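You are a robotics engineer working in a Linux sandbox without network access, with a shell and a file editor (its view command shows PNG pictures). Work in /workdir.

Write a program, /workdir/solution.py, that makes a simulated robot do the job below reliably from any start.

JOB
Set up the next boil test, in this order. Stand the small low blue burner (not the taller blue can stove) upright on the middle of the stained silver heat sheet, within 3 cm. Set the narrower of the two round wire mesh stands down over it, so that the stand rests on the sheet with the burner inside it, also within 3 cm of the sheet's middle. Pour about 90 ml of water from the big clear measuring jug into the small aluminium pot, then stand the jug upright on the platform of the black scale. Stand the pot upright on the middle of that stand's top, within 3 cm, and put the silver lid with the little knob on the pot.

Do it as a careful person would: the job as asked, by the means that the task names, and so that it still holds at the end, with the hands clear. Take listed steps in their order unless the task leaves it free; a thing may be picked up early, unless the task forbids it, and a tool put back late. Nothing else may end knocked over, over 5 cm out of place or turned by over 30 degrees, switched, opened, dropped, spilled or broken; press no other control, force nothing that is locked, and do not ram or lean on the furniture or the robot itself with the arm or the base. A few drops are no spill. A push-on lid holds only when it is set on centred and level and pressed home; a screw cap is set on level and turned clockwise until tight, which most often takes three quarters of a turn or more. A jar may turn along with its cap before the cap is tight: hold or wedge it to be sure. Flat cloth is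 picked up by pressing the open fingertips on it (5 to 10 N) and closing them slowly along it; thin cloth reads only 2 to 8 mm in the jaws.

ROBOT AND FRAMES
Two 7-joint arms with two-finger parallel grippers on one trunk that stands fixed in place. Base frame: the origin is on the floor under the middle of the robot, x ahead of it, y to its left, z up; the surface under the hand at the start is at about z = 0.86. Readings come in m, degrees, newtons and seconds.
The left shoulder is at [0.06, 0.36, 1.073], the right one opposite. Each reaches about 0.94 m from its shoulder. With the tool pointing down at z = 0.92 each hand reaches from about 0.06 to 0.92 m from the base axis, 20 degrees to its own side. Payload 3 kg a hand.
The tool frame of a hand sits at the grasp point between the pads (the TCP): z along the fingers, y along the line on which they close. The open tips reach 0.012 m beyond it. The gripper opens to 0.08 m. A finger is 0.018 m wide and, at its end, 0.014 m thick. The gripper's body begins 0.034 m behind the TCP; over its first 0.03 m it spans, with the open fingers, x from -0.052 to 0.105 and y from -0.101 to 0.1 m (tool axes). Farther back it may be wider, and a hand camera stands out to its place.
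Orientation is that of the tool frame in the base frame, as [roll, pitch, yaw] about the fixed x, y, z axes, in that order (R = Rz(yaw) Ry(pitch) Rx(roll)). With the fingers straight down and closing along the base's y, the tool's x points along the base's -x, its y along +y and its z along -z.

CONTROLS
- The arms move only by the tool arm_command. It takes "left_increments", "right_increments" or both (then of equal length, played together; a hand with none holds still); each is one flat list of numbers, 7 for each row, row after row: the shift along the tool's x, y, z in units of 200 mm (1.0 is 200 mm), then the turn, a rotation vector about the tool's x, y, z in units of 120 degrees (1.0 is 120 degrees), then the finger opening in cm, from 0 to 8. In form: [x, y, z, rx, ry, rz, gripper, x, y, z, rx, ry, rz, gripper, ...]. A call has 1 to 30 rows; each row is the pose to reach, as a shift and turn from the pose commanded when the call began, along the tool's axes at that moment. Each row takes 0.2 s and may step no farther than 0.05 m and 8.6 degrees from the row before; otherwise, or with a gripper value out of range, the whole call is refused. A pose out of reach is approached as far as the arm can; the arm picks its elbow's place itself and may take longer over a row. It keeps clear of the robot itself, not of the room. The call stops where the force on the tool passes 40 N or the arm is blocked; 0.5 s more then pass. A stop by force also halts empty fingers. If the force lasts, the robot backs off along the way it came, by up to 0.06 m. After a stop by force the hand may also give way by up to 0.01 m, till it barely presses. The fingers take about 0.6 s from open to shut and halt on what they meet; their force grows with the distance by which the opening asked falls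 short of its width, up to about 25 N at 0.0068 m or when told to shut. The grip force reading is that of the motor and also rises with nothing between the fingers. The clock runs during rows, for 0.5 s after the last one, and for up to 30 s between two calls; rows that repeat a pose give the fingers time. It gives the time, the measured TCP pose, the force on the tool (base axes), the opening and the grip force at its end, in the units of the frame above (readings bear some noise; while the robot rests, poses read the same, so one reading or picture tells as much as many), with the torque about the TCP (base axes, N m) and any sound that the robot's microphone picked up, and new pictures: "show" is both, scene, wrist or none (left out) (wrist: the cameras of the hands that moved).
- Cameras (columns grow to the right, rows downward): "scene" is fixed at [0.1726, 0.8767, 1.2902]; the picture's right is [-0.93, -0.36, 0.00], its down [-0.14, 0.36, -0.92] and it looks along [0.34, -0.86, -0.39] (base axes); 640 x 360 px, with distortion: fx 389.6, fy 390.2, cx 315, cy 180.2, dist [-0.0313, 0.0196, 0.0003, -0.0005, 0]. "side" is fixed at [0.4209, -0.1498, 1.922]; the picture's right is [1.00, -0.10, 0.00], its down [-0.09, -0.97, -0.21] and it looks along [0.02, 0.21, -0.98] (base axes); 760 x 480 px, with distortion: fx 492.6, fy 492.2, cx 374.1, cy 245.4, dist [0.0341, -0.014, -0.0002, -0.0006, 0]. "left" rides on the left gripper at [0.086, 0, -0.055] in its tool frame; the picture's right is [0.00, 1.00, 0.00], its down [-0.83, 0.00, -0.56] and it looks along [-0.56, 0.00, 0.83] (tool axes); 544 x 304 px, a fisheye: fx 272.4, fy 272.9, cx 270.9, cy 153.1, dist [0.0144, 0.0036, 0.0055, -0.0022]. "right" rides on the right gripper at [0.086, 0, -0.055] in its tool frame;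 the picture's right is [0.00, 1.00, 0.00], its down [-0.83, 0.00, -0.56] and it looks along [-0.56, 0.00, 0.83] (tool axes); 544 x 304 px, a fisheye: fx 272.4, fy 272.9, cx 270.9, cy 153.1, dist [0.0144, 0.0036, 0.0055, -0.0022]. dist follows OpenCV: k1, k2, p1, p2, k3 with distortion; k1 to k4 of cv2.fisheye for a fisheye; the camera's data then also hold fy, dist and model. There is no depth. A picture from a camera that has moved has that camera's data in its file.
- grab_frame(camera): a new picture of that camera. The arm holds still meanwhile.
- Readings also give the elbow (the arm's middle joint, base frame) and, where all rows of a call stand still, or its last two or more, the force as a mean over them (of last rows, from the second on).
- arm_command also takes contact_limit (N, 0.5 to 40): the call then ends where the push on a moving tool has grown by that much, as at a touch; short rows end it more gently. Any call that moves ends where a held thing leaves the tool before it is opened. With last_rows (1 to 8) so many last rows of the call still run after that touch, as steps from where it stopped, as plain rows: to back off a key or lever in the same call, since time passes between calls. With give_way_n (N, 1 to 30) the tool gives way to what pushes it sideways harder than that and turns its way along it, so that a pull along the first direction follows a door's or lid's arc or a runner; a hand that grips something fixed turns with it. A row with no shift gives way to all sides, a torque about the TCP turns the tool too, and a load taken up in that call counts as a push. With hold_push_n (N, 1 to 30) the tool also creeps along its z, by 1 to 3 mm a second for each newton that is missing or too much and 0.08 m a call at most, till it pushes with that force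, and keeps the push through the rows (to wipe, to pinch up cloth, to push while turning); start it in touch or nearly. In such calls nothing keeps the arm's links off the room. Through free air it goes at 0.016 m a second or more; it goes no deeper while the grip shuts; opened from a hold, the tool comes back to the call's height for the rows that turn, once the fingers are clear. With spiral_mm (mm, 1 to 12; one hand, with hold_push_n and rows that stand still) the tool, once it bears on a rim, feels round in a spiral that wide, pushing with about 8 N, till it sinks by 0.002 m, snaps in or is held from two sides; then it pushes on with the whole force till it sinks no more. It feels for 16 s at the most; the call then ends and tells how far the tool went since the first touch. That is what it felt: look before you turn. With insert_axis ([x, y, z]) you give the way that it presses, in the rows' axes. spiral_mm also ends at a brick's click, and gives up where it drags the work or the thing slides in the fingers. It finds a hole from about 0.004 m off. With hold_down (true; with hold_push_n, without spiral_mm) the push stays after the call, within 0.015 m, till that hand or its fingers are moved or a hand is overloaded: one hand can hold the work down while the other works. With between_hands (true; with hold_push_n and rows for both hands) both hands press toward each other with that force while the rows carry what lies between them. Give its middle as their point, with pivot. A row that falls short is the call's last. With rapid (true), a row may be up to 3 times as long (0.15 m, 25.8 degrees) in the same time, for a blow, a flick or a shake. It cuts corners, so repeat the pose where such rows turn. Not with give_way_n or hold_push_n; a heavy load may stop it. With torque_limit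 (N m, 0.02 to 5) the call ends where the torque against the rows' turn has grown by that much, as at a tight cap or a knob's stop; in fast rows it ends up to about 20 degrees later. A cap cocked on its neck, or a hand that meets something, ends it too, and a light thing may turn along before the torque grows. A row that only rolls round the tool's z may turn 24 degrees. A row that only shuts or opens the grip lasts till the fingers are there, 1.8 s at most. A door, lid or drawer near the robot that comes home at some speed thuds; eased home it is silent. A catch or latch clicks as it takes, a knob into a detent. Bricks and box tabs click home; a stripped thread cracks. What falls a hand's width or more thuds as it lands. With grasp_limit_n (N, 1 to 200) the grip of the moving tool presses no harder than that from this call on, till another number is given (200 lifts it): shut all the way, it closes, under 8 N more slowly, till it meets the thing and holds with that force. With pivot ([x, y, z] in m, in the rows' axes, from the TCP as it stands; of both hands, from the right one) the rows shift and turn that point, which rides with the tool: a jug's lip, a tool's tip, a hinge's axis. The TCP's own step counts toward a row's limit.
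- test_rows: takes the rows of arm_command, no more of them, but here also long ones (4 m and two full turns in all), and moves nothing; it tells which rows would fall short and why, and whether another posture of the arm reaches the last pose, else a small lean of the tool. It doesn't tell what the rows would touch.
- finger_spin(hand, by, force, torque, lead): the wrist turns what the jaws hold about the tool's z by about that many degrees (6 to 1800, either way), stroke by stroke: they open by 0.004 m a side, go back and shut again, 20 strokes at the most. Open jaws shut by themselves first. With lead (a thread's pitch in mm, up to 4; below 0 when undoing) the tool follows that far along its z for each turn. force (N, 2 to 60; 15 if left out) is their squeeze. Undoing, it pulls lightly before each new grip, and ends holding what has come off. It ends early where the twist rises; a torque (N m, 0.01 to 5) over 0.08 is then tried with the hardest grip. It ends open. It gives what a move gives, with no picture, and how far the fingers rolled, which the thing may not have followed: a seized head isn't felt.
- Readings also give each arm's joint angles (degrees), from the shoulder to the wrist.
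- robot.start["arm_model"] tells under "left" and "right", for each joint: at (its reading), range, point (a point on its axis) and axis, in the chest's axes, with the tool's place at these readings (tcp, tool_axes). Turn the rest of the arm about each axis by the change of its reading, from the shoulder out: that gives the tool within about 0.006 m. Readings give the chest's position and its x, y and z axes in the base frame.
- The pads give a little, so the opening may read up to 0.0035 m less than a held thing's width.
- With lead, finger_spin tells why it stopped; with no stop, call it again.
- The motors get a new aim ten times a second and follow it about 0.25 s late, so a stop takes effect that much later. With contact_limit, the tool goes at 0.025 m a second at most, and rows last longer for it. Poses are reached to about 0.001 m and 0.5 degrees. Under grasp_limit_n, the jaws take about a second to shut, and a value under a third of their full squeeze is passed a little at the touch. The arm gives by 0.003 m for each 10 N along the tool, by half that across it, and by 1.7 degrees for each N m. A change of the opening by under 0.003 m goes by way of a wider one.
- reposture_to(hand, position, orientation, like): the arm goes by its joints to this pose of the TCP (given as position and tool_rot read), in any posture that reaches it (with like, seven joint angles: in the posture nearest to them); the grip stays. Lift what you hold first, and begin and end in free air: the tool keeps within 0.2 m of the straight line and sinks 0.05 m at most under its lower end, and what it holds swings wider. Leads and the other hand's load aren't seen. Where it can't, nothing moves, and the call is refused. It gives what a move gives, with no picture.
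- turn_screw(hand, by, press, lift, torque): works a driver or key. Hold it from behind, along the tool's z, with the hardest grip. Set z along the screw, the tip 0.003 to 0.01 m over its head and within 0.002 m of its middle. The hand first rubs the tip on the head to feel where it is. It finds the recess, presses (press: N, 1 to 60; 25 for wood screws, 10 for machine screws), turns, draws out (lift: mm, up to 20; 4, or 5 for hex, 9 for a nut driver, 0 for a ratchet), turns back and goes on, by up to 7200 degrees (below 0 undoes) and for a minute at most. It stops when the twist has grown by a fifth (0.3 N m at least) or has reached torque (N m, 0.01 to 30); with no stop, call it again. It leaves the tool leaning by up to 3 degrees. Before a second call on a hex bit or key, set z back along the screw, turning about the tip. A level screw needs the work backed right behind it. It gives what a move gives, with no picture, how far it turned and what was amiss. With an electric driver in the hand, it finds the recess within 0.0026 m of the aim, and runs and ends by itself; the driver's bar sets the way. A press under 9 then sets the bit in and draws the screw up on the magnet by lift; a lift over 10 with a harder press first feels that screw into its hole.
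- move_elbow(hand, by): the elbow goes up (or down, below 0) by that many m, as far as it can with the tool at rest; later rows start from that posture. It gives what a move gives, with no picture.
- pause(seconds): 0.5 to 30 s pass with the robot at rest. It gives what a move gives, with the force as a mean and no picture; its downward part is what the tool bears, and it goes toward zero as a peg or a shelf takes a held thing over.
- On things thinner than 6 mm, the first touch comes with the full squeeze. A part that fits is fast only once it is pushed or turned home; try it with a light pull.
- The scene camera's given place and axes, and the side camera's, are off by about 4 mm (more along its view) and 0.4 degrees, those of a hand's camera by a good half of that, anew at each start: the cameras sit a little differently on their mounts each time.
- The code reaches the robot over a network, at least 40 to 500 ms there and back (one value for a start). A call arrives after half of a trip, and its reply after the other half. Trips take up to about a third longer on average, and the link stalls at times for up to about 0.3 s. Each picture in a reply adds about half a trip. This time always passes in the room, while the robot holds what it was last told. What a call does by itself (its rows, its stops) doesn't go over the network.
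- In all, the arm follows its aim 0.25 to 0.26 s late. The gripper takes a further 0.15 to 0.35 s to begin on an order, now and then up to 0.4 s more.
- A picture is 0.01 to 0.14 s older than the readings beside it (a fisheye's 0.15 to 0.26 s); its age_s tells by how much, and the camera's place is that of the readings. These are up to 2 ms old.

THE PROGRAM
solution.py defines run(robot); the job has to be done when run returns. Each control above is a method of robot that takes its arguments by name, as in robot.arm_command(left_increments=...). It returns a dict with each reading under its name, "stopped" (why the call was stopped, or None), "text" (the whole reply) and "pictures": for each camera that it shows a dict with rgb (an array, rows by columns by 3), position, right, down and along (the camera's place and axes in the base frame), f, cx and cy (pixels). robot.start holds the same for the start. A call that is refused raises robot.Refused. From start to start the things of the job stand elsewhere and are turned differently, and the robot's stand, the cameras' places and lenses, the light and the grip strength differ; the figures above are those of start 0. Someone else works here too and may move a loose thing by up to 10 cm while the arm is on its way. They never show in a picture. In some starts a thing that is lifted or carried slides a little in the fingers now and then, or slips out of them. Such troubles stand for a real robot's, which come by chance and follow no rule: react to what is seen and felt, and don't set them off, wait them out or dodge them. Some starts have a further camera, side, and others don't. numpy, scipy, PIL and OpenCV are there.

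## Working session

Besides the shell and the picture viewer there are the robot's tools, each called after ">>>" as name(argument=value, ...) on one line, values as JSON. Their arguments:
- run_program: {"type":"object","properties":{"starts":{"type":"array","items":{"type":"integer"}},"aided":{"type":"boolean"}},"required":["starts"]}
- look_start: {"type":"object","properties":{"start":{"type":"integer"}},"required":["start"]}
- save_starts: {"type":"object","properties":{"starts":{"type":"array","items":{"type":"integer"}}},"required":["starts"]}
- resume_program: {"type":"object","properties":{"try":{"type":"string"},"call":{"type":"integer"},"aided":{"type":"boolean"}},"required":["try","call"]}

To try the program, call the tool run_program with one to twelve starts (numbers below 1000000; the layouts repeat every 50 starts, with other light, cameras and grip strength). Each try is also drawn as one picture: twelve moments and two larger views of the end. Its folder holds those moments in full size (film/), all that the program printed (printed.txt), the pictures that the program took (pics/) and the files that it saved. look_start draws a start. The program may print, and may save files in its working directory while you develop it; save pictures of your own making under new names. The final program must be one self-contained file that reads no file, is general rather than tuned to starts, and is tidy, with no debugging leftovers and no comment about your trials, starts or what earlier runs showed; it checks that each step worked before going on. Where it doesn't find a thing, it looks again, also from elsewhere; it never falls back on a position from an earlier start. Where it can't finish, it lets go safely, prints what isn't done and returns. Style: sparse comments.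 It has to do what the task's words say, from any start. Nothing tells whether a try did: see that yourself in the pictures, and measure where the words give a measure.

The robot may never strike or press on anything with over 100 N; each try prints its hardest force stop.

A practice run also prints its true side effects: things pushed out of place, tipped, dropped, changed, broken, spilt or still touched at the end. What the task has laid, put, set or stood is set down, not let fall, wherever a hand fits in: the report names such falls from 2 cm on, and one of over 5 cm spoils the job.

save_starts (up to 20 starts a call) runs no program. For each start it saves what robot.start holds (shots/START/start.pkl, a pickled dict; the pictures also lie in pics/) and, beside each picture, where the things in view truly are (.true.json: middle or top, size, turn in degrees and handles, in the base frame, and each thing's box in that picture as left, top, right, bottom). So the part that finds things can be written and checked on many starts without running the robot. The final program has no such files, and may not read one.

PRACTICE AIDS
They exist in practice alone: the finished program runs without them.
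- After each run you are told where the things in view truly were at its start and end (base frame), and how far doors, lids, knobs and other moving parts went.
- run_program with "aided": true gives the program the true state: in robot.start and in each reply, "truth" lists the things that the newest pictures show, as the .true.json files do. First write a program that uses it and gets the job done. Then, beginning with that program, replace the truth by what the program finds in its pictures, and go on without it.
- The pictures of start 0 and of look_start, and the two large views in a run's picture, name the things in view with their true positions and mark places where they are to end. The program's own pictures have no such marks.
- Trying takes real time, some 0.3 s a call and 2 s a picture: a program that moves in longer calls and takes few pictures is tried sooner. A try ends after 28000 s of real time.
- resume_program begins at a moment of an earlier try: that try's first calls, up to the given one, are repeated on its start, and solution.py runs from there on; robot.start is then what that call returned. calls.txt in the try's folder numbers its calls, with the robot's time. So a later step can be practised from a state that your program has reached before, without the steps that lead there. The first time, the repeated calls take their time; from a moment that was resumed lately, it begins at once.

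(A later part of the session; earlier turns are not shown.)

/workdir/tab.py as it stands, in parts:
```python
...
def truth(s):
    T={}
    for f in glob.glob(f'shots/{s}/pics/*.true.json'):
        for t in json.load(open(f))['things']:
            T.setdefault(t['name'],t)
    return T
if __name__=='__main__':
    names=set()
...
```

View /workdir/m.png

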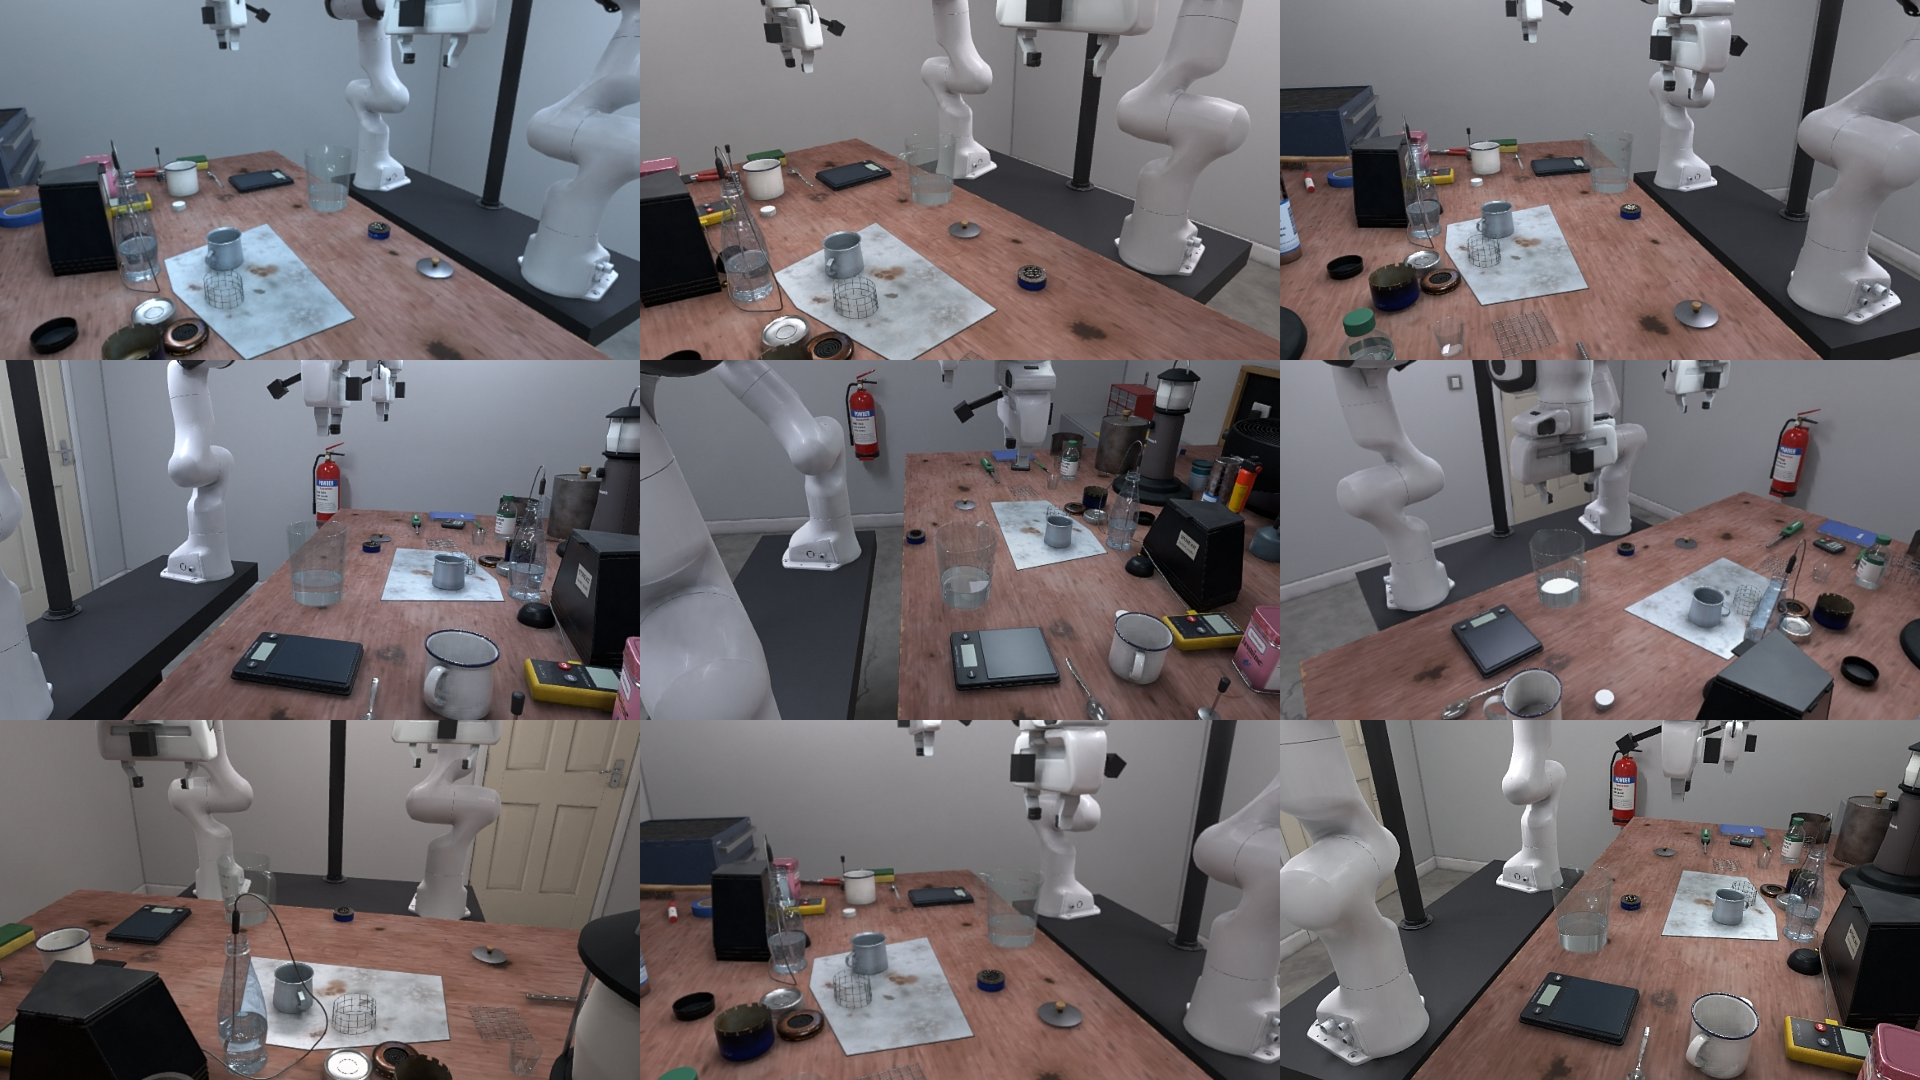

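View /workdir/m2.png

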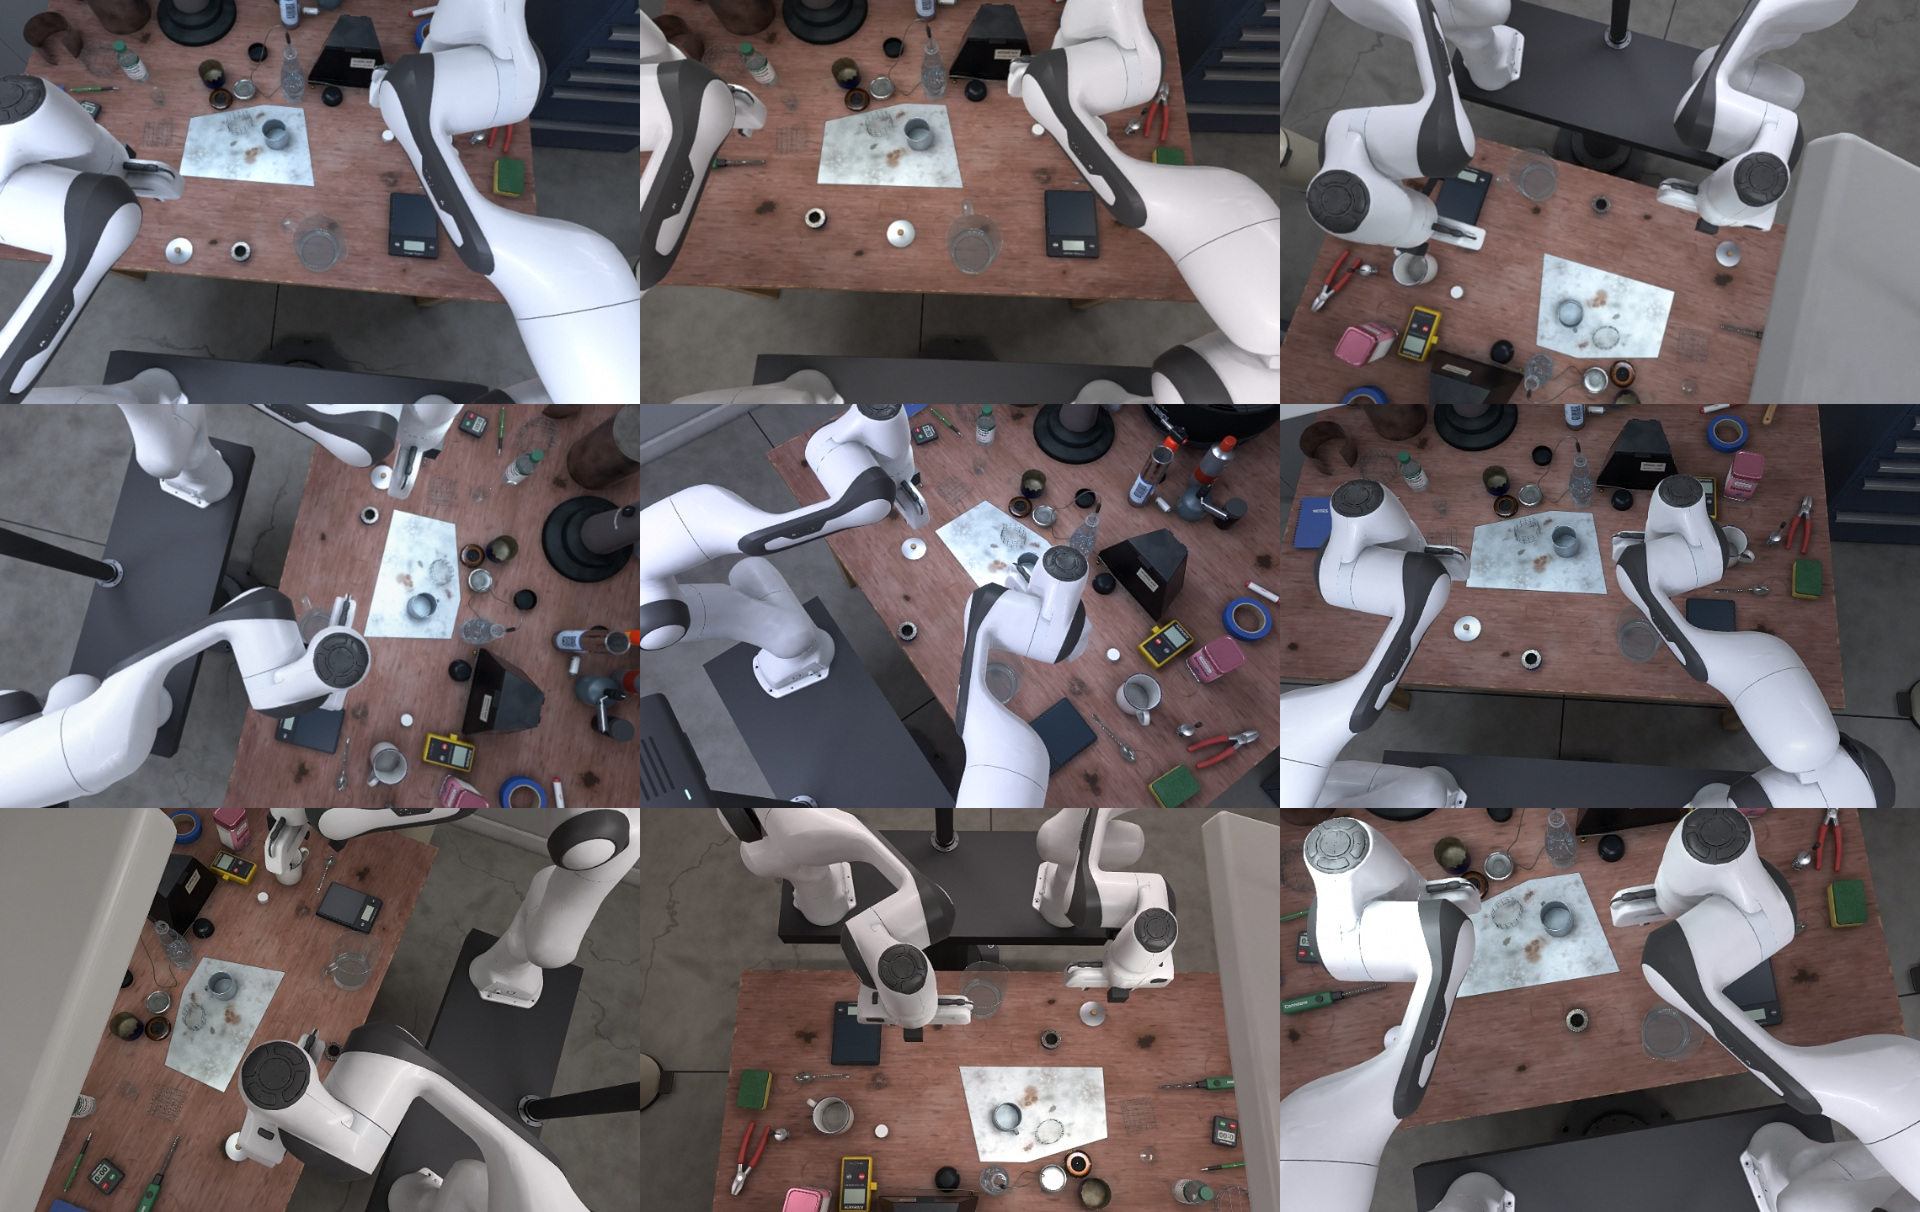

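```bash
mkdir -p /workdir/dev && cd /workdir/dev && cat > base.py <<'E'
import pickle, json, time
import numpy as np
import cv2
from scipy.spatial.transform import Rotation as Rot

UP = np.array([0, 0, 1.0])
def unit(v):
    v = np.asarray(v, float); return v / np.linalg.norm(v)
def rot(axis, deg):
    return Rot.from_rotvec(unit(axis) * np.radians(deg)).as_matrix()
def down(yaw=0, pitch=0):
    """fingers down; yaw turns about z; pitch>0 swings the fingers forward"""
    return rot(UP, yaw) @ rot([0, 1, 0], -pitch) @ np.diag([-1.0, 1, -1])

class Rig:
    def __init__(s, robot):
        s.r = robot; s.last = robot.start; s.grip = {'left': 8.0, 'right': 8.0}; s.log = []
        s.truth = {}
        s.note(robot.start)
    def note(s, rep):
        if 'left_position' in rep: s.last = rep
        t = rep.get('truth')
        if t:
            if isinstance(t, dict): t = t.get('things', [])
            for x in t: s.truth[x['name']] = x
        return rep
    def pose(s, h):
        return np.array(s.last[h + '_position']), Rot.from_euler('xyz', s.last[h + '_tool_rot'], degrees=True).as_matrix()
    def rows(s, h, poses, grip):
        p0, R0 = s.pose(h); out = []
        for p, R in poses:
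            out += list(R0.T @ (p - p0) / 0.2) + list(Rot.from_matrix(R0.T @ R).as_rotvec(degrees=True) / 120) + [grip]
        return [float(v) for v in out]
    def move(s, h, p=None, R=None, grip=None, step=0.04, turn=7.5, hold=0, **kw):
        if grip is not None: s.grip[h] = grip
        p0, R0 = s.pose(h)
        p = p0 if p is None else np.array(p, float); R = R0 if R is None else R
        while True:
            p0, R0 = s.pose(h)
            rv = Rot.from_matrix(R0.T @ R).as_rotvec()
            n = max(1, int(np.ceil(max(np.linalg.norm(p - p0) / step, np.degrees(np.linalg.norm(rv)) / turn))))
            poses = [(p0 + (p - p0) * k / n, R0 @ Rot.from_rotvec(rv * k / n).as_matrix()) for k in range(1, n + 1)]
            poses += [poses[-1]] * hold
            rep = s.note(s.r.arm_command(**{h + '_increments': s.rows(h, poses[:30], s.grip[h])}, **kw))
            if rep['stopped']: print('STOP', h, rep['stopped'])
            if n <= 30 or rep['stopped']: return rep
    def snap(s, cam, tag=''):
        rep = s.note(s.r.grab_frame(camera=cam))
        pic = rep['pictures'][cam]
        s.log.append(dict(tag=tag, cam=cam, pic=pic, state={k: v for k, v in s.last.items() if k not in ('pictures', 'text')}, truth=dict(s.truth)))
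        return pic
    def save(s):
        pickle.dump(s.log, open('log.pkl', 'wb'))
    def aim(s, h, target, dist, yaw=0, pitch=0):
        R = down(yaw, pitch)
        cam = np.array(target) - dist * (R @ unit([-0.56, 0, 0.83]))
        return s.move(h, cam - R @ [0.086, 0, -0.055], R)
E
cat > e1.py <<'E'
def run(robot):
    g = Rig(robot)
    print(type(robot.start.get('truth')))
    T = g.truth
    c = lambda n: np.array(T[n].get('centre', T[n].get('top')))
    g.move('right', [0.45, -0.35, 1.2])
    rep = robot.pause(seconds=10); print(rep['text'])
    for n in ['aluminium pot lid', 'small blue burner', 'small mesh pot stand', 'aluminium pot']:
        p = c(n)
        g.move('left', [p[0], p[1], 1.05], down())
        g.snap('left', n)
        g.move('left', [p[0], p[1], T[n]['foot_top_z'][1] + 0.035], down())
        g.snap('left', n)
        g.aim('left', p, 0.2, 0, 25)
        g.snap('left', n)
        g.move('left', [p[0], p[1], 1.05], down())
    g.move('left', [0.5, 0.35, 1.15], down())
    p = c('water jug')
    for d, yaw, pitch in [(0.3, 0, -25), (0.25, 0, 0), (0.25, 60, 10), (0.28, 90, 25), (0.25, 60, -30)]:
        g.aim('right', p + [0, 0, 0.03], d, yaw, pitch)
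        g.snap('right', 'jug')
    print(g.last['text'])
    g.save()
E
cat base.py e1.py > ../solution.py
```

```text
(no output)
```

>>> run_program(starts=[0], aided=true)

```text
start 0: the program ran to its end; ended at 61 s after 41 calls; force stops 0; side effects: none; picture: runs/003_start0/film.png
truly, at the start (base frame, m): small blue burner middle [0.442, 0.072, 0.871], turned -154.0 degrees; aluminium heat sheet middle [0.694, 0.179, 0.861], turned -90.0 degrees; small mesh pot stand middle [0.739, 0.218, 0.88], turned -62.0 degrees; water jug middle [0.54, -0.127, 0.932], turned 0.0 degrees; aluminium pot middle [0.711, 0.113, 0.891], turned -90.0 degrees; scale platform top [0.512, -0.27, 0.878], turned -90.0 degrees; small mesh pot stand top top [0.739, 0.218, 0.898], turned -90.0 degrees; aluminium pot lid middle [0.382, 0.411, 0.87], turned 106.0 degrees; thermometer probe middle [0.856, 0.072, 0.981], turned -90.0 degrees; white bottle cap middle [0.74, -0.195, 0.867], turned -90.0 degrees; kit bin lid middle [0.938, -0.075, 1.023], turned to -0.0 degrees (shut 0.0, open 110.0); enamel mug middle [0.7, -0.32, 0.9], turned -120.0 degrees; braided probe lead middle [0.863, 0.062, 0.937]; clear water bottle middle [0.852, 0.079, 0.958], turned -90.0 degrees; dark weighing dish middle [0.853, -0.032, 0.875], turned -90.0 degrees; thermometer power button middle [0.847, -0.235, 0.888], slid to -0.0 (shut 0.0, open 0.002)
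truly, at the end (base frame, m): small blue burner middle [0.442, 0.072, 0.871], turned -154.0 degrees; aluminium heat sheet middle [0.694, 0.179, 0.861], turned -90.0 degrees; small mesh pot stand middle [0.739, 0.218, 0.88], turned -62.0 degrees; water jug middle [0.54, -0.127, 0.932], turned 0.0 degrees; aluminium pot middle [0.711, 0.113, 0.891], turned -90.0 degrees; scale platform top [0.512, -0.27, 0.878], turned -90.0 degrees; small mesh pot stand top top [0.739, 0.218, 0.898], turned -90.0 degrees; aluminium pot lid middle [0.382, 0.411, 0.87], turned 106.0 degrees; scale power button middle [0.432, -0.227, 0.876], slid to -0.0 (shut 0.0, open 0.002); black digital scale middle [0.49, -0.27, 0.869], turned -90.0 degrees; white bottle cap middle [0.74, -0.195, 0.867], turned -90.0 degrees; enamel mug middle [0.7, -0.32, 0.9], turned -120.0 degrees; scale tare button middle [0.432, -0.313, 0.876], slid to -0.0 (shut 0.0, open 0.002); square mesh trivet middle [0.695, 0.445, 0.861], turned -82.0 degrees; thermometer probe middle [0.856, 0.072, 0.981], turned -90.0 degrees; teaspoon middle [0.605, -0.35, 0.867], turned -87.0 degrees
truly, parts that move: kit bin lid turns from 0 (shut) to 110 (open) degrees: -0 at the start, -0 to -0 on the way, -0 at the end; thermometer power button slides from 0 (shut) to 2 (open) mm: -0 at the start, -0 to -0 on the way, -0 at the end; scale tare button slides from 0 (shut) to 2 (open) mm: -0 at the start, -0 to -0 on the way, -0 at the end; scale power button slides from 0 (shut) to 2 (open) mm: -0 at the start, -0 to -0 on the way, -0 at the end; lighter trigger slides from 0 (shut) to 3 (open) mm: -0 at the start, -0 to -0 on the way, -0 at the end
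<class 'list'>
time: 13.2
left_position: [0.5071, 0.2817, 1.2062]
left_tool_rot: [-180.0, 0.0, 180.0]
left_wrist_force: [0.2, -0.1, -0.7]
left_mean force: [-0.01, 0.14, -0.01]
left_moment: [0.04, -0.01, -0.02]
left_opening: 0.0803
left_finger_force: 0.1
left_joint angles: [3.5, -19.4, 5.5, 119.3, 1.8, 80.1, 8.3]
left_elbow: [0.0311, 0.3532, 1.3979]
right_position: [0.4514, -0.3479, 1.1996]
right_tool_rot: [180.0, 0.0, -180.0]
right_wrist_force: [1.0, -0.2, -0.5]
right_mean force: [-0.09, 0.05, -0.07]
right_moment: [0.02, 0.02, -0.01]
right_opening: 0.08
right_finger_force: 0.0
right_joint angles: [9.6, -30.6, -6.1, 129.7, -3.1, 80.8, 4.8]
right_elbow: [-0.0283, -0.3845, 1.3856]
chest position: [-0.0001, 0.0001, 1.073]
chest axes: [[1.0, 0.0, 0.0], [0.0, 1.0, 0.0], [0.0, 0.0, 1.0]]
time: 60.6
left_position: [0.5028, 0.3481, 1.153]
left_tool_rot: [179.9, -0.1, -179.7]
left_wrist_force: [-0.5, -0.2, 0.2]
left_moment: [0.04, -0.02, 0.04]
left_opening: 0.0803
left_finger_force: 0.0
left_joint angles: [50.2, -28.7, -40.9, 127.7, -19.1, 75.7, 18.2]
left_elbow: [0.0389, 0.4718, 1.3807]
right_position: [0.5547, -0.1017, 1.1201]
right_tool_rot: [-179.7, -29.8, -120.5]
right_wrist_force: [-0.3, -1.0, 0.4]
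right_moment: [0.08, -0.06, -0.02]
right_opening: 0.08
right_finger_force: 0.1
right_joint angles: [37.3, 18.0, -5.2, 85.6, -12.2, 102.8, -27.6]
right_elbow: [0.2063, -0.2589, 1.3479]
right joints allow a turn about the tool's z of: [150.0, -180.0]
chest position: [-0.0003, -0.0003, 1.073]
chest axes: [[1.0, 0.0002, 0.0002], [-0.0002, 1.0, 0.0004], [-0.0002, -0.0004, 1.0]]
```

```bash
cd /workdir; ls runs/003_start0 runs/003_start0/pics | head -60; cat runs/003_start0/calls.txt | head -12; cat > dev/mont.py <<'E'
import sys,pickle,cv2,numpy as np
def mont(ims,cols,out,scale=1):
    h=max(i.shape[0] for i in ims); w=max(i.shape[1] for i in ims)
    ims=[cv2.copyMakeBorder(i,0,h-i.shape[0],0,w-i.shape[1],0) for i in ims]
    while len(ims)%cols: ims.append(np.zeros_like(ims[0]))
    m=np.vstack([np.hstack(ims[i:i+cols]) for i in range(0,len(ims),cols)])
    if scale!=1: m=cv2.resize(m,None,fx=scale,fy=scale,interpolation=cv2.INTER_CUBIC)
    cv2.imwrite(out,m)
if __name__=='__main__':
    L=pickle.load(open(sys.argv[1]+'/log.pkl','rb'))
    idx=eval(sys.argv[2]); cols=int(sys.argv[3]); sc=float(sys.argv[4]) if len(sys.argv)>4 else 1
    ims=[]
    for i in idx:
        if i>=len(L): break
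        im=L[i]['pic']['rgb'][...,::-1].copy(); cv2.putText(im,f"{i} {L[i]['tag']}",(3,12),0,0.4,(0,255,255),1); ims.append(im)
    mont(ims,cols,'/workdir/m.png',sc)
E
python3 dev/mont.py runs/003_start0 "range(12)" 3 1.15
```

```text
runs/003_start0:
calls.txt
film
film.png
log.pkl
pics
printed.txt
solution.py

runs/003_start0/pics:
000_left.json
000_left.png
000_right.json
000_right.png
000_scene.json
000_scene.png
000_side.json
000_side.png
005_left.json
005_left.png
007_left.json
007_left.png
010_left.json
010_left.png
013_left.json
013_left.png
016_left.json
016_left.png
018_left.json
018_left.png
022_left.json
022_left.png
024_left.json
024_left.png
026_left.json
026_left.png
030_left.json
030_left.png
032_left.json
032_left.png
034_left.json
034_left.png
040_right.json
040_right.png
042_right.json
042_right.png
045_right.json
045_right.png
047_right.json
047_right.png
049_right.json
049_right.png
1 2.5 s arm_command
2 13.2 s pause
3 15.2 s arm_command
4 15.4 s grab_frame
5 17.1 s arm_command
6 17.3 s grab_frame
7 18.9 s arm_command
8 19.2 s grab_frame
9 20.8 s arm_command
10 23.4 s arm_command
11 23.6 s grab_frame
12 25.3 s arm_command
```

View /workdir/m.png

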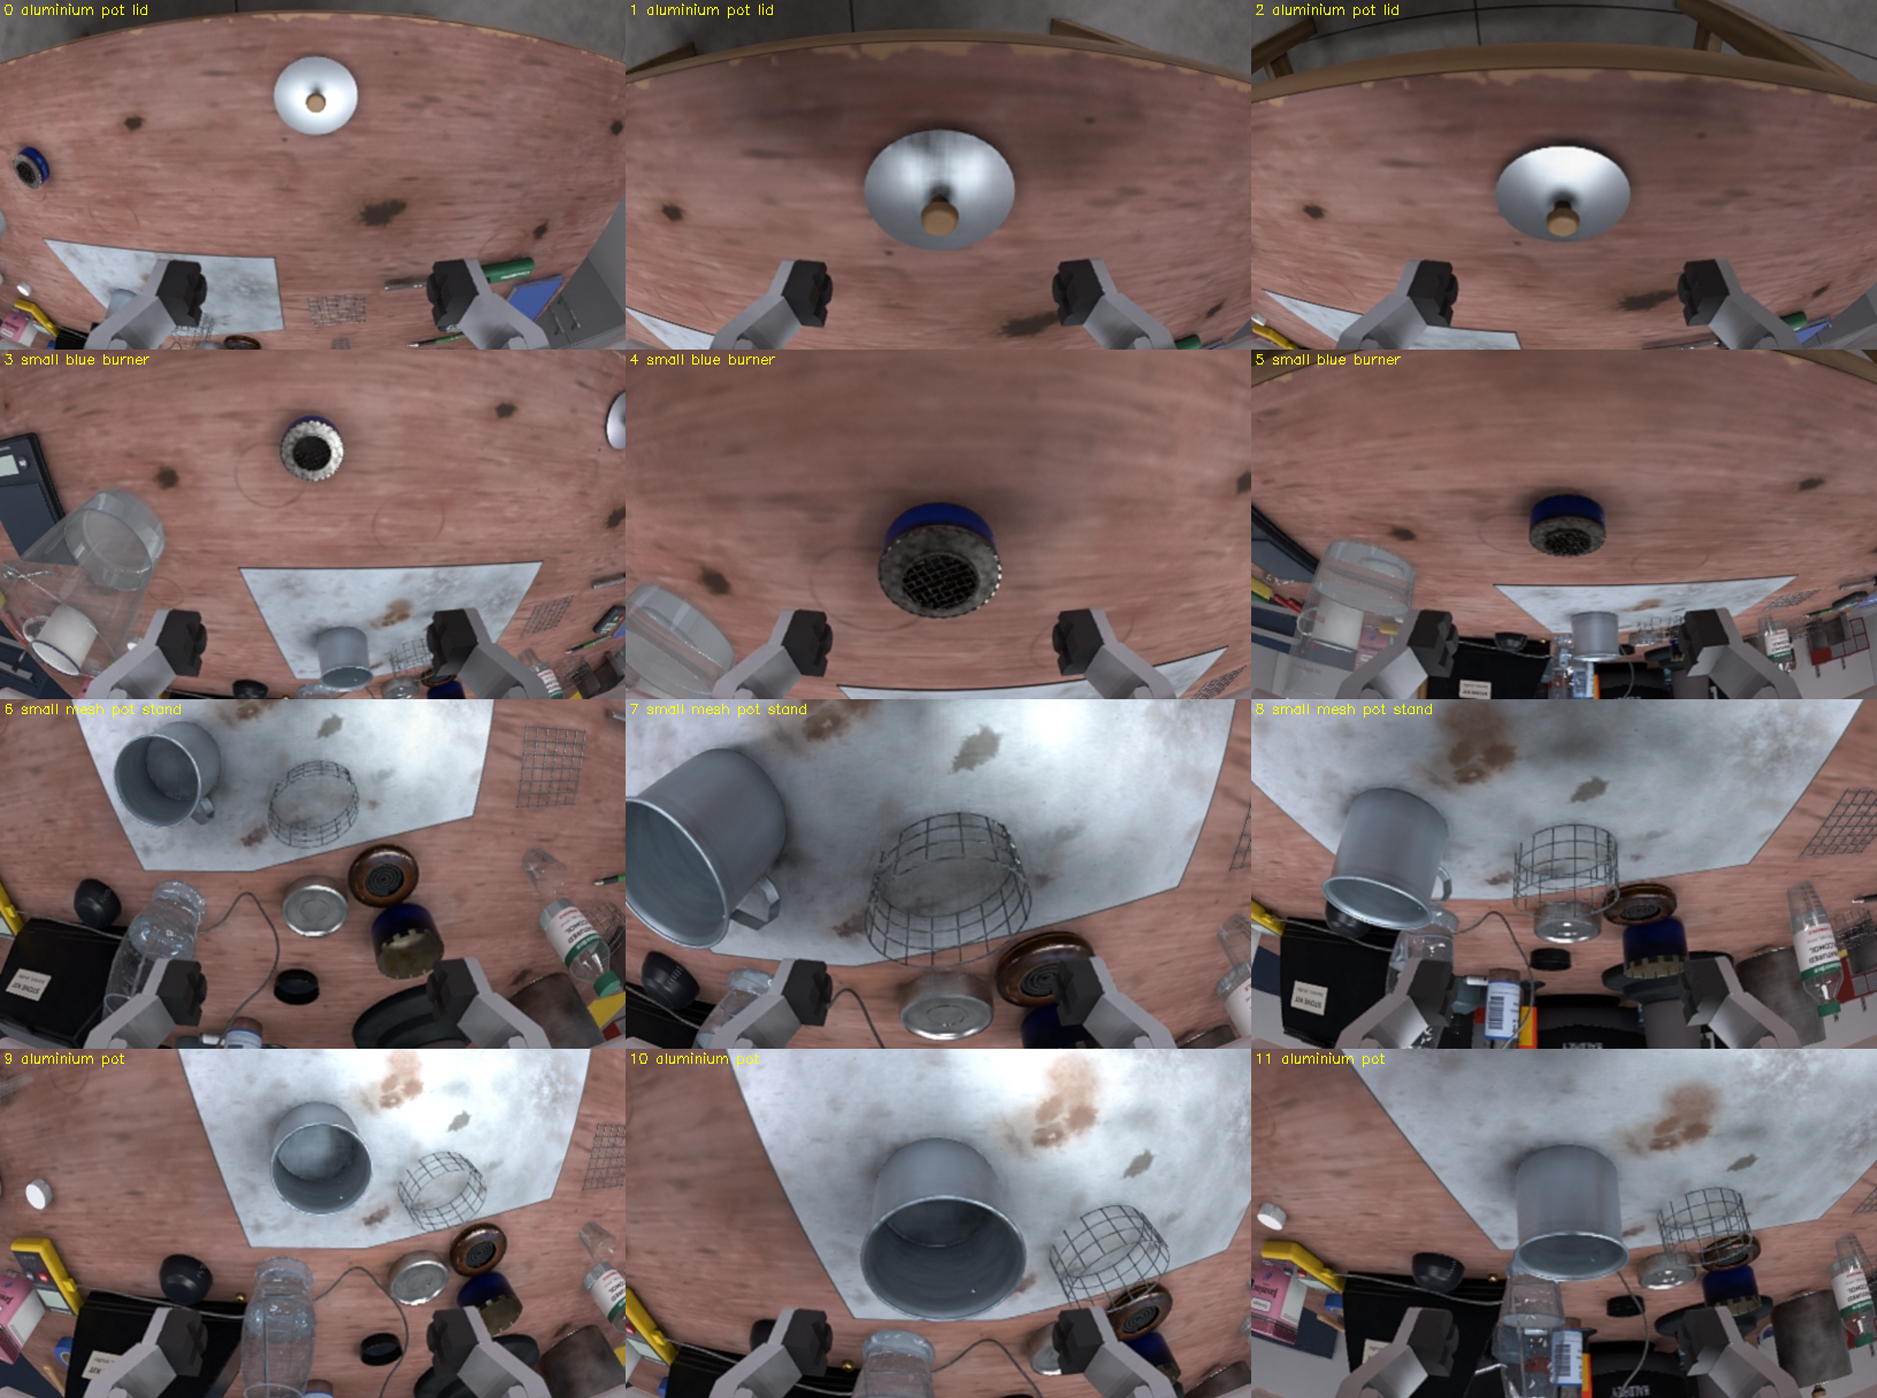

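```bash
cd /workdir; python3 dev/mont.py runs/003_start0 "[12,13,14,15,16,7]" 2 1.8
```

```text
(no output)
```

View /workdir/m.png

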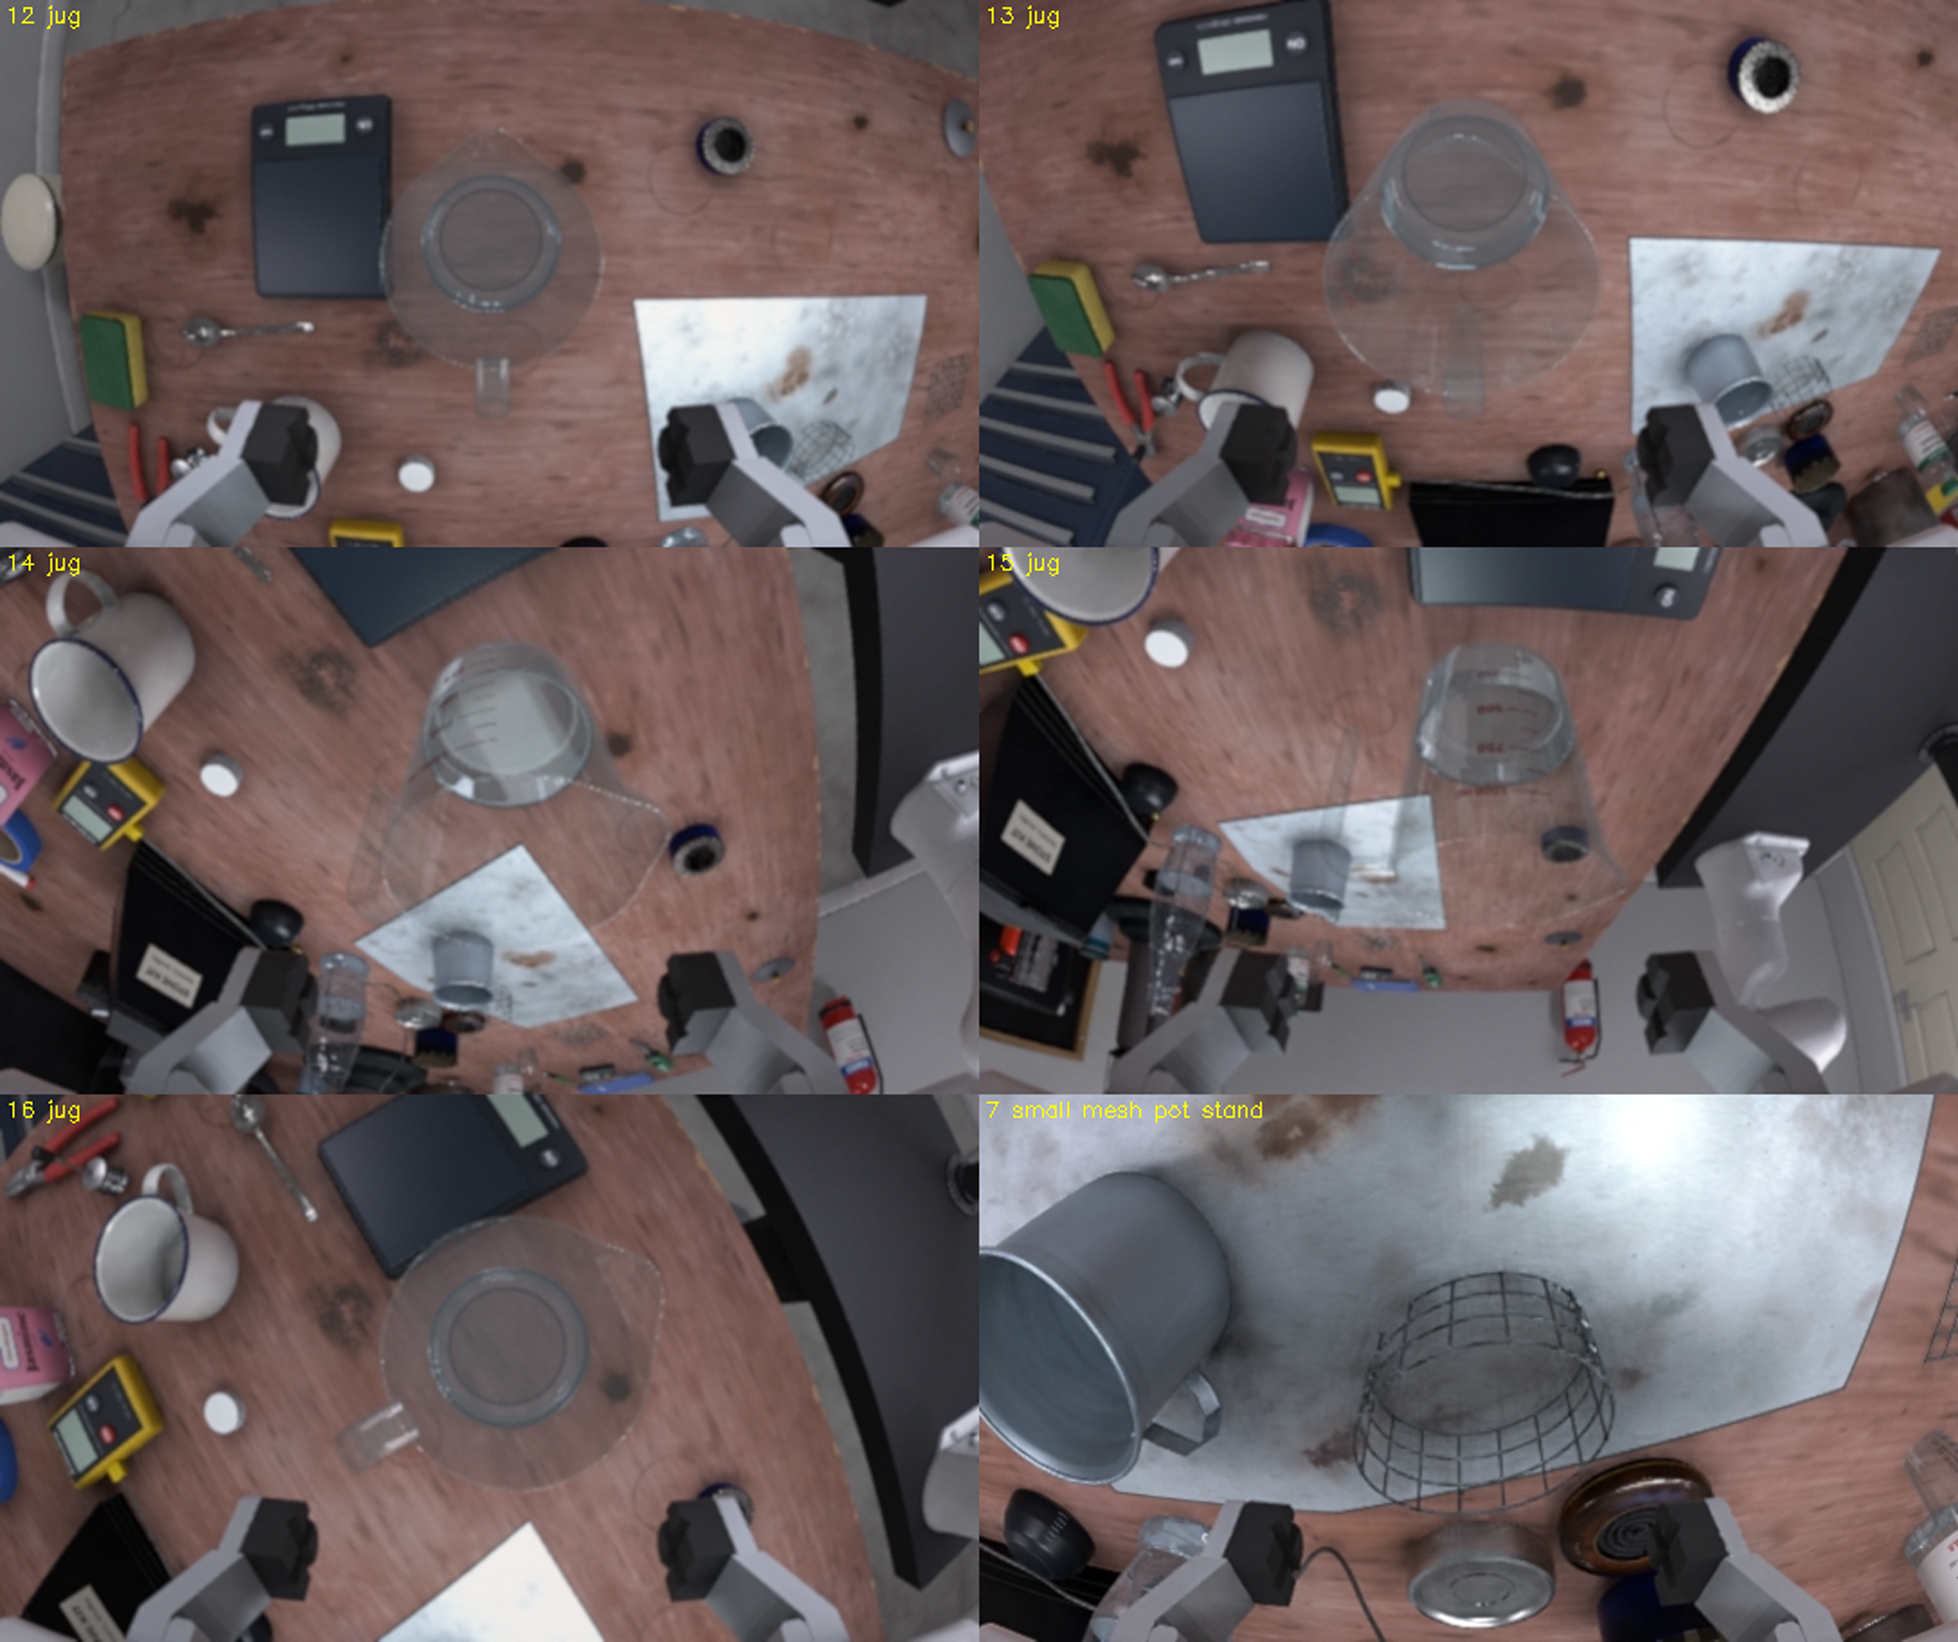

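```bash
cd /workdir/dev && cat > geo.py <<'E'
import numpy as np, cv2, pickle
def project(pic, P):
    P = np.asarray(P, float) - pic['position']
    x, y, z = P @ pic['right'], P @ pic['down'], P @ pic['along']
    k = pic['dist']
    if pic['model'] == 'fisheye':
        r = np.hypot(x, y) + 1e-12; t = np.arctan2(r, z); t2 = t * t
        s = t * (1 + t2 * (k[0] + t2 * (k[1] + t2 * (k[2] + t2 * k[3])))) / r
        u, v = x * s, y * s
    else:
        x, y = x / z, y / z; r2 = x * x + y * y
        s = 1 + r2 * (k[0] + r2 * (k[1] + r2 * k[4]))
        u = x * s + 2 * k[2] * x * y + k[3] * (r2 + 2 * x * x); v = y * s + k[2] * (r2 + 2 * y * y) + 2 * k[3] * x * y
    return np.stack([pic['cx'] + pic['f'] * u, pic['cy'] + pic['fy'] * v], -1)
def rays(pic, uv):
    uv = np.asarray(uv, float)
    u = (uv[..., 0] - pic['cx']) / pic['f']; v = (uv[..., 1] - pic['cy']) / pic['fy']; k = pic['dist']
    if pic['model'] == 'fisheye':
        rd = np.hypot(u, v) + 1e-12; t = rd.copy()
        for _ in range(6):
            t2 = t * t; t = rd / (1 + t2 * (k[0] + t2 * (k[1] + t2 * (k[2] + t2 * k[3]))))
        x, y, z = u / rd * np.sin(t), v / rd * np.sin(t), np.cos(t)
    else:
        x, y = u.copy(), v.copy()
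        for _ in range(6):
            r2 = x * x + y * y; s = 1 + r2 * (k[0] + r2 * (k[1] + r2 * k[4])); x, y = u / s, v / s
        z = np.ones_like(x)
    d = x[..., None] * pic['right'] + y[..., None] * pic['down'] + z[..., None] * pic['along']
    return d / np.linalg.norm(d, axis=-1, keepdims=True)
def onplane(pic, uv, z):
    d = rays(pic, uv); return pic['position'] + d * ((z - pic['position'][2]) / d[..., 2])[..., None]
def plane_img(pic, origin, ex, ey, half, res, img=None):
    a = np.arange(-half[0], half[0] + 1e-9, res); b = np.arange(-half[1], half[1] + 1e-9, res)
    P = np.asarray(origin) + a[None, :, None] * np.asarray(ex, float) + b[:, None, None] * np.asarray(ey, float)
    uv = project(pic, P).astype(np.float32)
    return cv2.remap(pic['rgb'] if img is None else img, uv[..., 0], uv[..., 1], cv2.INTER_CUBIC)
def grid(im, half, res, step=0.01):
    im = np.ascontiguousarray(im[..., ::-1]); h, w = im.shape[:2]
    for k in range(-int(half[0] / step), int(half[0] / step) + 1):
        for j in range(-int(half[1] / step), int(half[1] / step) + 1):
            x = int(round((k * step + half[0]) / res)); y = int(round((j * step + half[1]) / res))
            cv2.circle(im, (x, y), 1, (0, 255, 0) if k % 5 or j % 5 else (0, 255, 255), -1)
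    return im
def load(run):
    import glob
    return pickle.load(open(glob.glob(f'/workdir/runs/{run}*/log.pkl')[0], 'rb'))
E
cat > e2.py <<'E'
def run(robot):
    g = Rig(robot)
    T = g.truth
    c = lambda n: np.array(T[n].get('centre', T[n].get('top')))
    p = c('water jug')
    g.move('left', [0.5, 0.45, 1.25], down())
    for tgt, d, yaw, pitch in [([0, 0, 0.02], 0.25, 90, 40), ([0.06, 0, 0.03], 0.2, 90, 40), ([0.06, 0, 0.05], 0.16, 90, 15), ([0.06, 0, 0.07], 0.14, 90, -25),([-0.06, 0, 0.07], 0.14, 90, -25), ([-0.06, 0, 0.03], 0.2, 90, 35),  ([0, 0, -0.03], 0.2, 90, 35), ([0, 0, 0.07], 0.17, 0, -34), ([0.08, 0, 0.07], 0.15, 0, 0)]:
        g.move('right', g.pose('right')[0] * [1, 1, 0] + [0, 0, 1.13])
        g.aim('right', p + tgt + [0,0,0.1], d, yaw, pitch)
        g.aim('right', p + tgt, d, yaw, pitch)
        print(g.pose('right')[0])
        g.snap('right', 'jug')
    g.move('right', g.pose('right')[0] * [1, 1, 0] + [0, 0, 1.13])
    g.save()
E
python3 - <<'E'
from base import *
p=np.array([0.54,-0.127,0.932])
for tgt, d, yaw, pitch in [([0, 0, 0.02], 0.25, 90, 40), ([0.06, 0, 0.03], 0.2, 90, 40), ([0.06, 0, 0.05], 0.16, 90, 15), ([0.06, 0, 0.07], 0.14, 90, -25),([-0.06, 0, 0.07], 0.14, 90, -25), ([-0.06, 0, 0.03], 0.2, 90, 35),  ([0, 0, -0.03], 0.2, 90, 35), ([0, 0, 0.07], 0.17, 0, -34), ([0.08, 0, 0.07], 0.15, 0, 0)]:
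    R=down(yaw,pitch); cam=p+tgt-d*(R@unit([-0.56,0,0.83])); print((cam-p).round(3),(cam-R@[0.086,0,-0.055]-p).round(3))
E
```

```text
[ 0.    -0.24   0.089] [ 0.    -0.139  0.102]
[ 0.06  -0.192  0.085] [ 0.06  -0.091  0.098]
[ 0.06  -0.121  0.155] [ 0.06  -0.023  0.124]
[ 0.06  -0.022  0.208] [0.06  0.033 0.122]
[-0.06  -0.022  0.208] [-0.06   0.033  0.122]
[-0.06  -0.187  0.102] [-0.06  -0.085  0.106]
[ 0.    -0.187  0.042] [ 0.    -0.085  0.046]
[-0.    0.    0.24] [0.041 0.    0.146]
[-0.004  0.     0.194] [0.082 0.    0.139]
```

```bash
cd /workdir/dev && sed -i 's/(\[0, 0, -0.03\], 0.2, 90, 35)/([0, 0, -0.03], 0.22, 90, 35)/' e2.py && cat base.py e2.py > ../solution.py
```

```text
(no output)
```

>>> run_program(starts=[0], aided=true)

```text
start 0: the program ran to its end; ended at 48 s after 38 calls; force stops 0; side effects: none; picture: runs/004_start0/film.png
truly, at the start (base frame, m): small blue burner middle [0.442, 0.072, 0.871], turned -154.0 degrees; aluminium heat sheet middle [0.694, 0.179, 0.861], turned -90.0 degrees; small mesh pot stand middle [0.739, 0.218, 0.88], turned -62.0 degrees; water jug middle [0.54, -0.127, 0.932], turned 0.0 degrees; aluminium pot middle [0.711, 0.113, 0.891], turned -90.0 degrees; scale platform top [0.512, -0.27, 0.878], turned -90.0 degrees; small mesh pot stand top top [0.739, 0.218, 0.898], turned -90.0 degrees; aluminium pot lid middle [0.382, 0.411, 0.87], turned 106.0 degrees; thermometer probe middle [0.856, 0.072, 0.981], turned -90.0 degrees; white bottle cap middle [0.74, -0.195, 0.867], turned -90.0 degrees; kit bin lid middle [0.938, -0.075, 1.023], turned to -0.0 degrees (shut 0.0, open 110.0); enamel mug middle [0.7, -0.32, 0.9], turned -120.0 degrees; braided probe lead middle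 [0.863, 0.062, 0.937]; clear water bottle middle [0.852, 0.079, 0.958], turned -90.0 degrees; dark weighing dish middle [0.853, -0.032, 0.875], turned -90.0 degrees; thermometer power button middle [0.847, -0.235, 0.888], slid to -0.0 (shut 0.0, open 0.002)
truly, at the end (base frame, m): small blue burner middle [0.442, 0.072, 0.871], turned -154.0 degrees; aluminium heat sheet middle [0.694, 0.179, 0.861], turned -90.0 degrees; small mesh pot stand middle [0.739, 0.218, 0.88], turned -62.0 degrees; water jug middle [0.54, -0.127, 0.932], turned 0.0 degrees; aluminium pot middle [0.711, 0.113, 0.891], turned -90.0 degrees; scale platform top [0.512, -0.27, 0.878], turned -90.0 degrees; small mesh pot stand top top [0.739, 0.218, 0.898], turned -90.0 degrees; aluminium pot lid middle [0.382, 0.411, 0.87], turned 106.0 degrees; white bottle cap middle [0.74, -0.195, 0.867], turned -90.0 degrees; enamel mug middle [0.7, -0.32, 0.9], turned -120.0 degrees; black digital scale middle [0.49, -0.27, 0.869], turned -90.0 degrees; thermometer probe middle [0.856, 0.072, 0.981], turned -90.0 degrees; scale power button middle [0.432, -0.227, 0.876], slid to -0.0 (shut 0.0, open 0.002); kit bin lid middle [0.938, -0.075, 1.023], turned to -0.0 degrees (shut 0.0, open 110.0); thermometer power button middle [0.847, -0.235, 0.888], slid to -0.0 (shut 0.0, open 0.002); dark weighing dish middle [0.853, -0.032, 0.875], turned -90.0 degrees
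truly, parts that move: kit bin lid turns from 0 (shut) to 110 (open) degrees: -0 at the start, -0 to -0 on the way, -0 at the end; thermometer power button slides from 0 (shut) to 2 (open) mm: -0 at the start, -0 to -0 on the way, -0 at the end; scale power button slides from 0 (shut) to 2 (open) mm: -0 at the start, -0 to -0 on the way, -0 at the end; scale tare button slides from 0 (shut) to 2 (open) mm: -0 at the start, -0 to -0 on the way, -0 at the end; thermometer unit button slides from 0 (shut) to 2 (open) mm: -0 at the start, -0 to -0 on the way, -0 at the end; lighter trigger slides from 0 (shut) to 3 (open) mm: -0 at the start, -0 to -0 on the way, -0 at the end
[ 0.5408 -0.2656  1.0342]
[ 0.5999 -0.218   1.0282]
[ 0.5995 -0.1484  1.0585]
[ 0.602  -0.0929  1.0552]
[ 0.4793 -0.0953  1.0558]
[ 0.4776 -0.2144  1.0391]
[ 0.5413 -0.2332  0.9808]
[ 0.5819 -0.1256  1.0773]
[ 0.6204 -0.1292  1.0713]
```

```bash
cd /workdir; python3 dev/mont.py runs/004_start0 "range(9)" 3 1.2; cd dev; python3 - <<'E'
from geo import *
from mont import mont
L=load('004'); ims=[]
for i in (0,1,5,6):
    half=(0.11,0.09); res=0.00025
    im=plane_img(L[i]['pic'],[0.54,-0.127,0.94],[1,0,0],[0,0,-1],half,res)
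    ims.append(grid(im,half,res))
mont(ims,2,'/workdir/m2.png')
E
```

```text
(no output)
```

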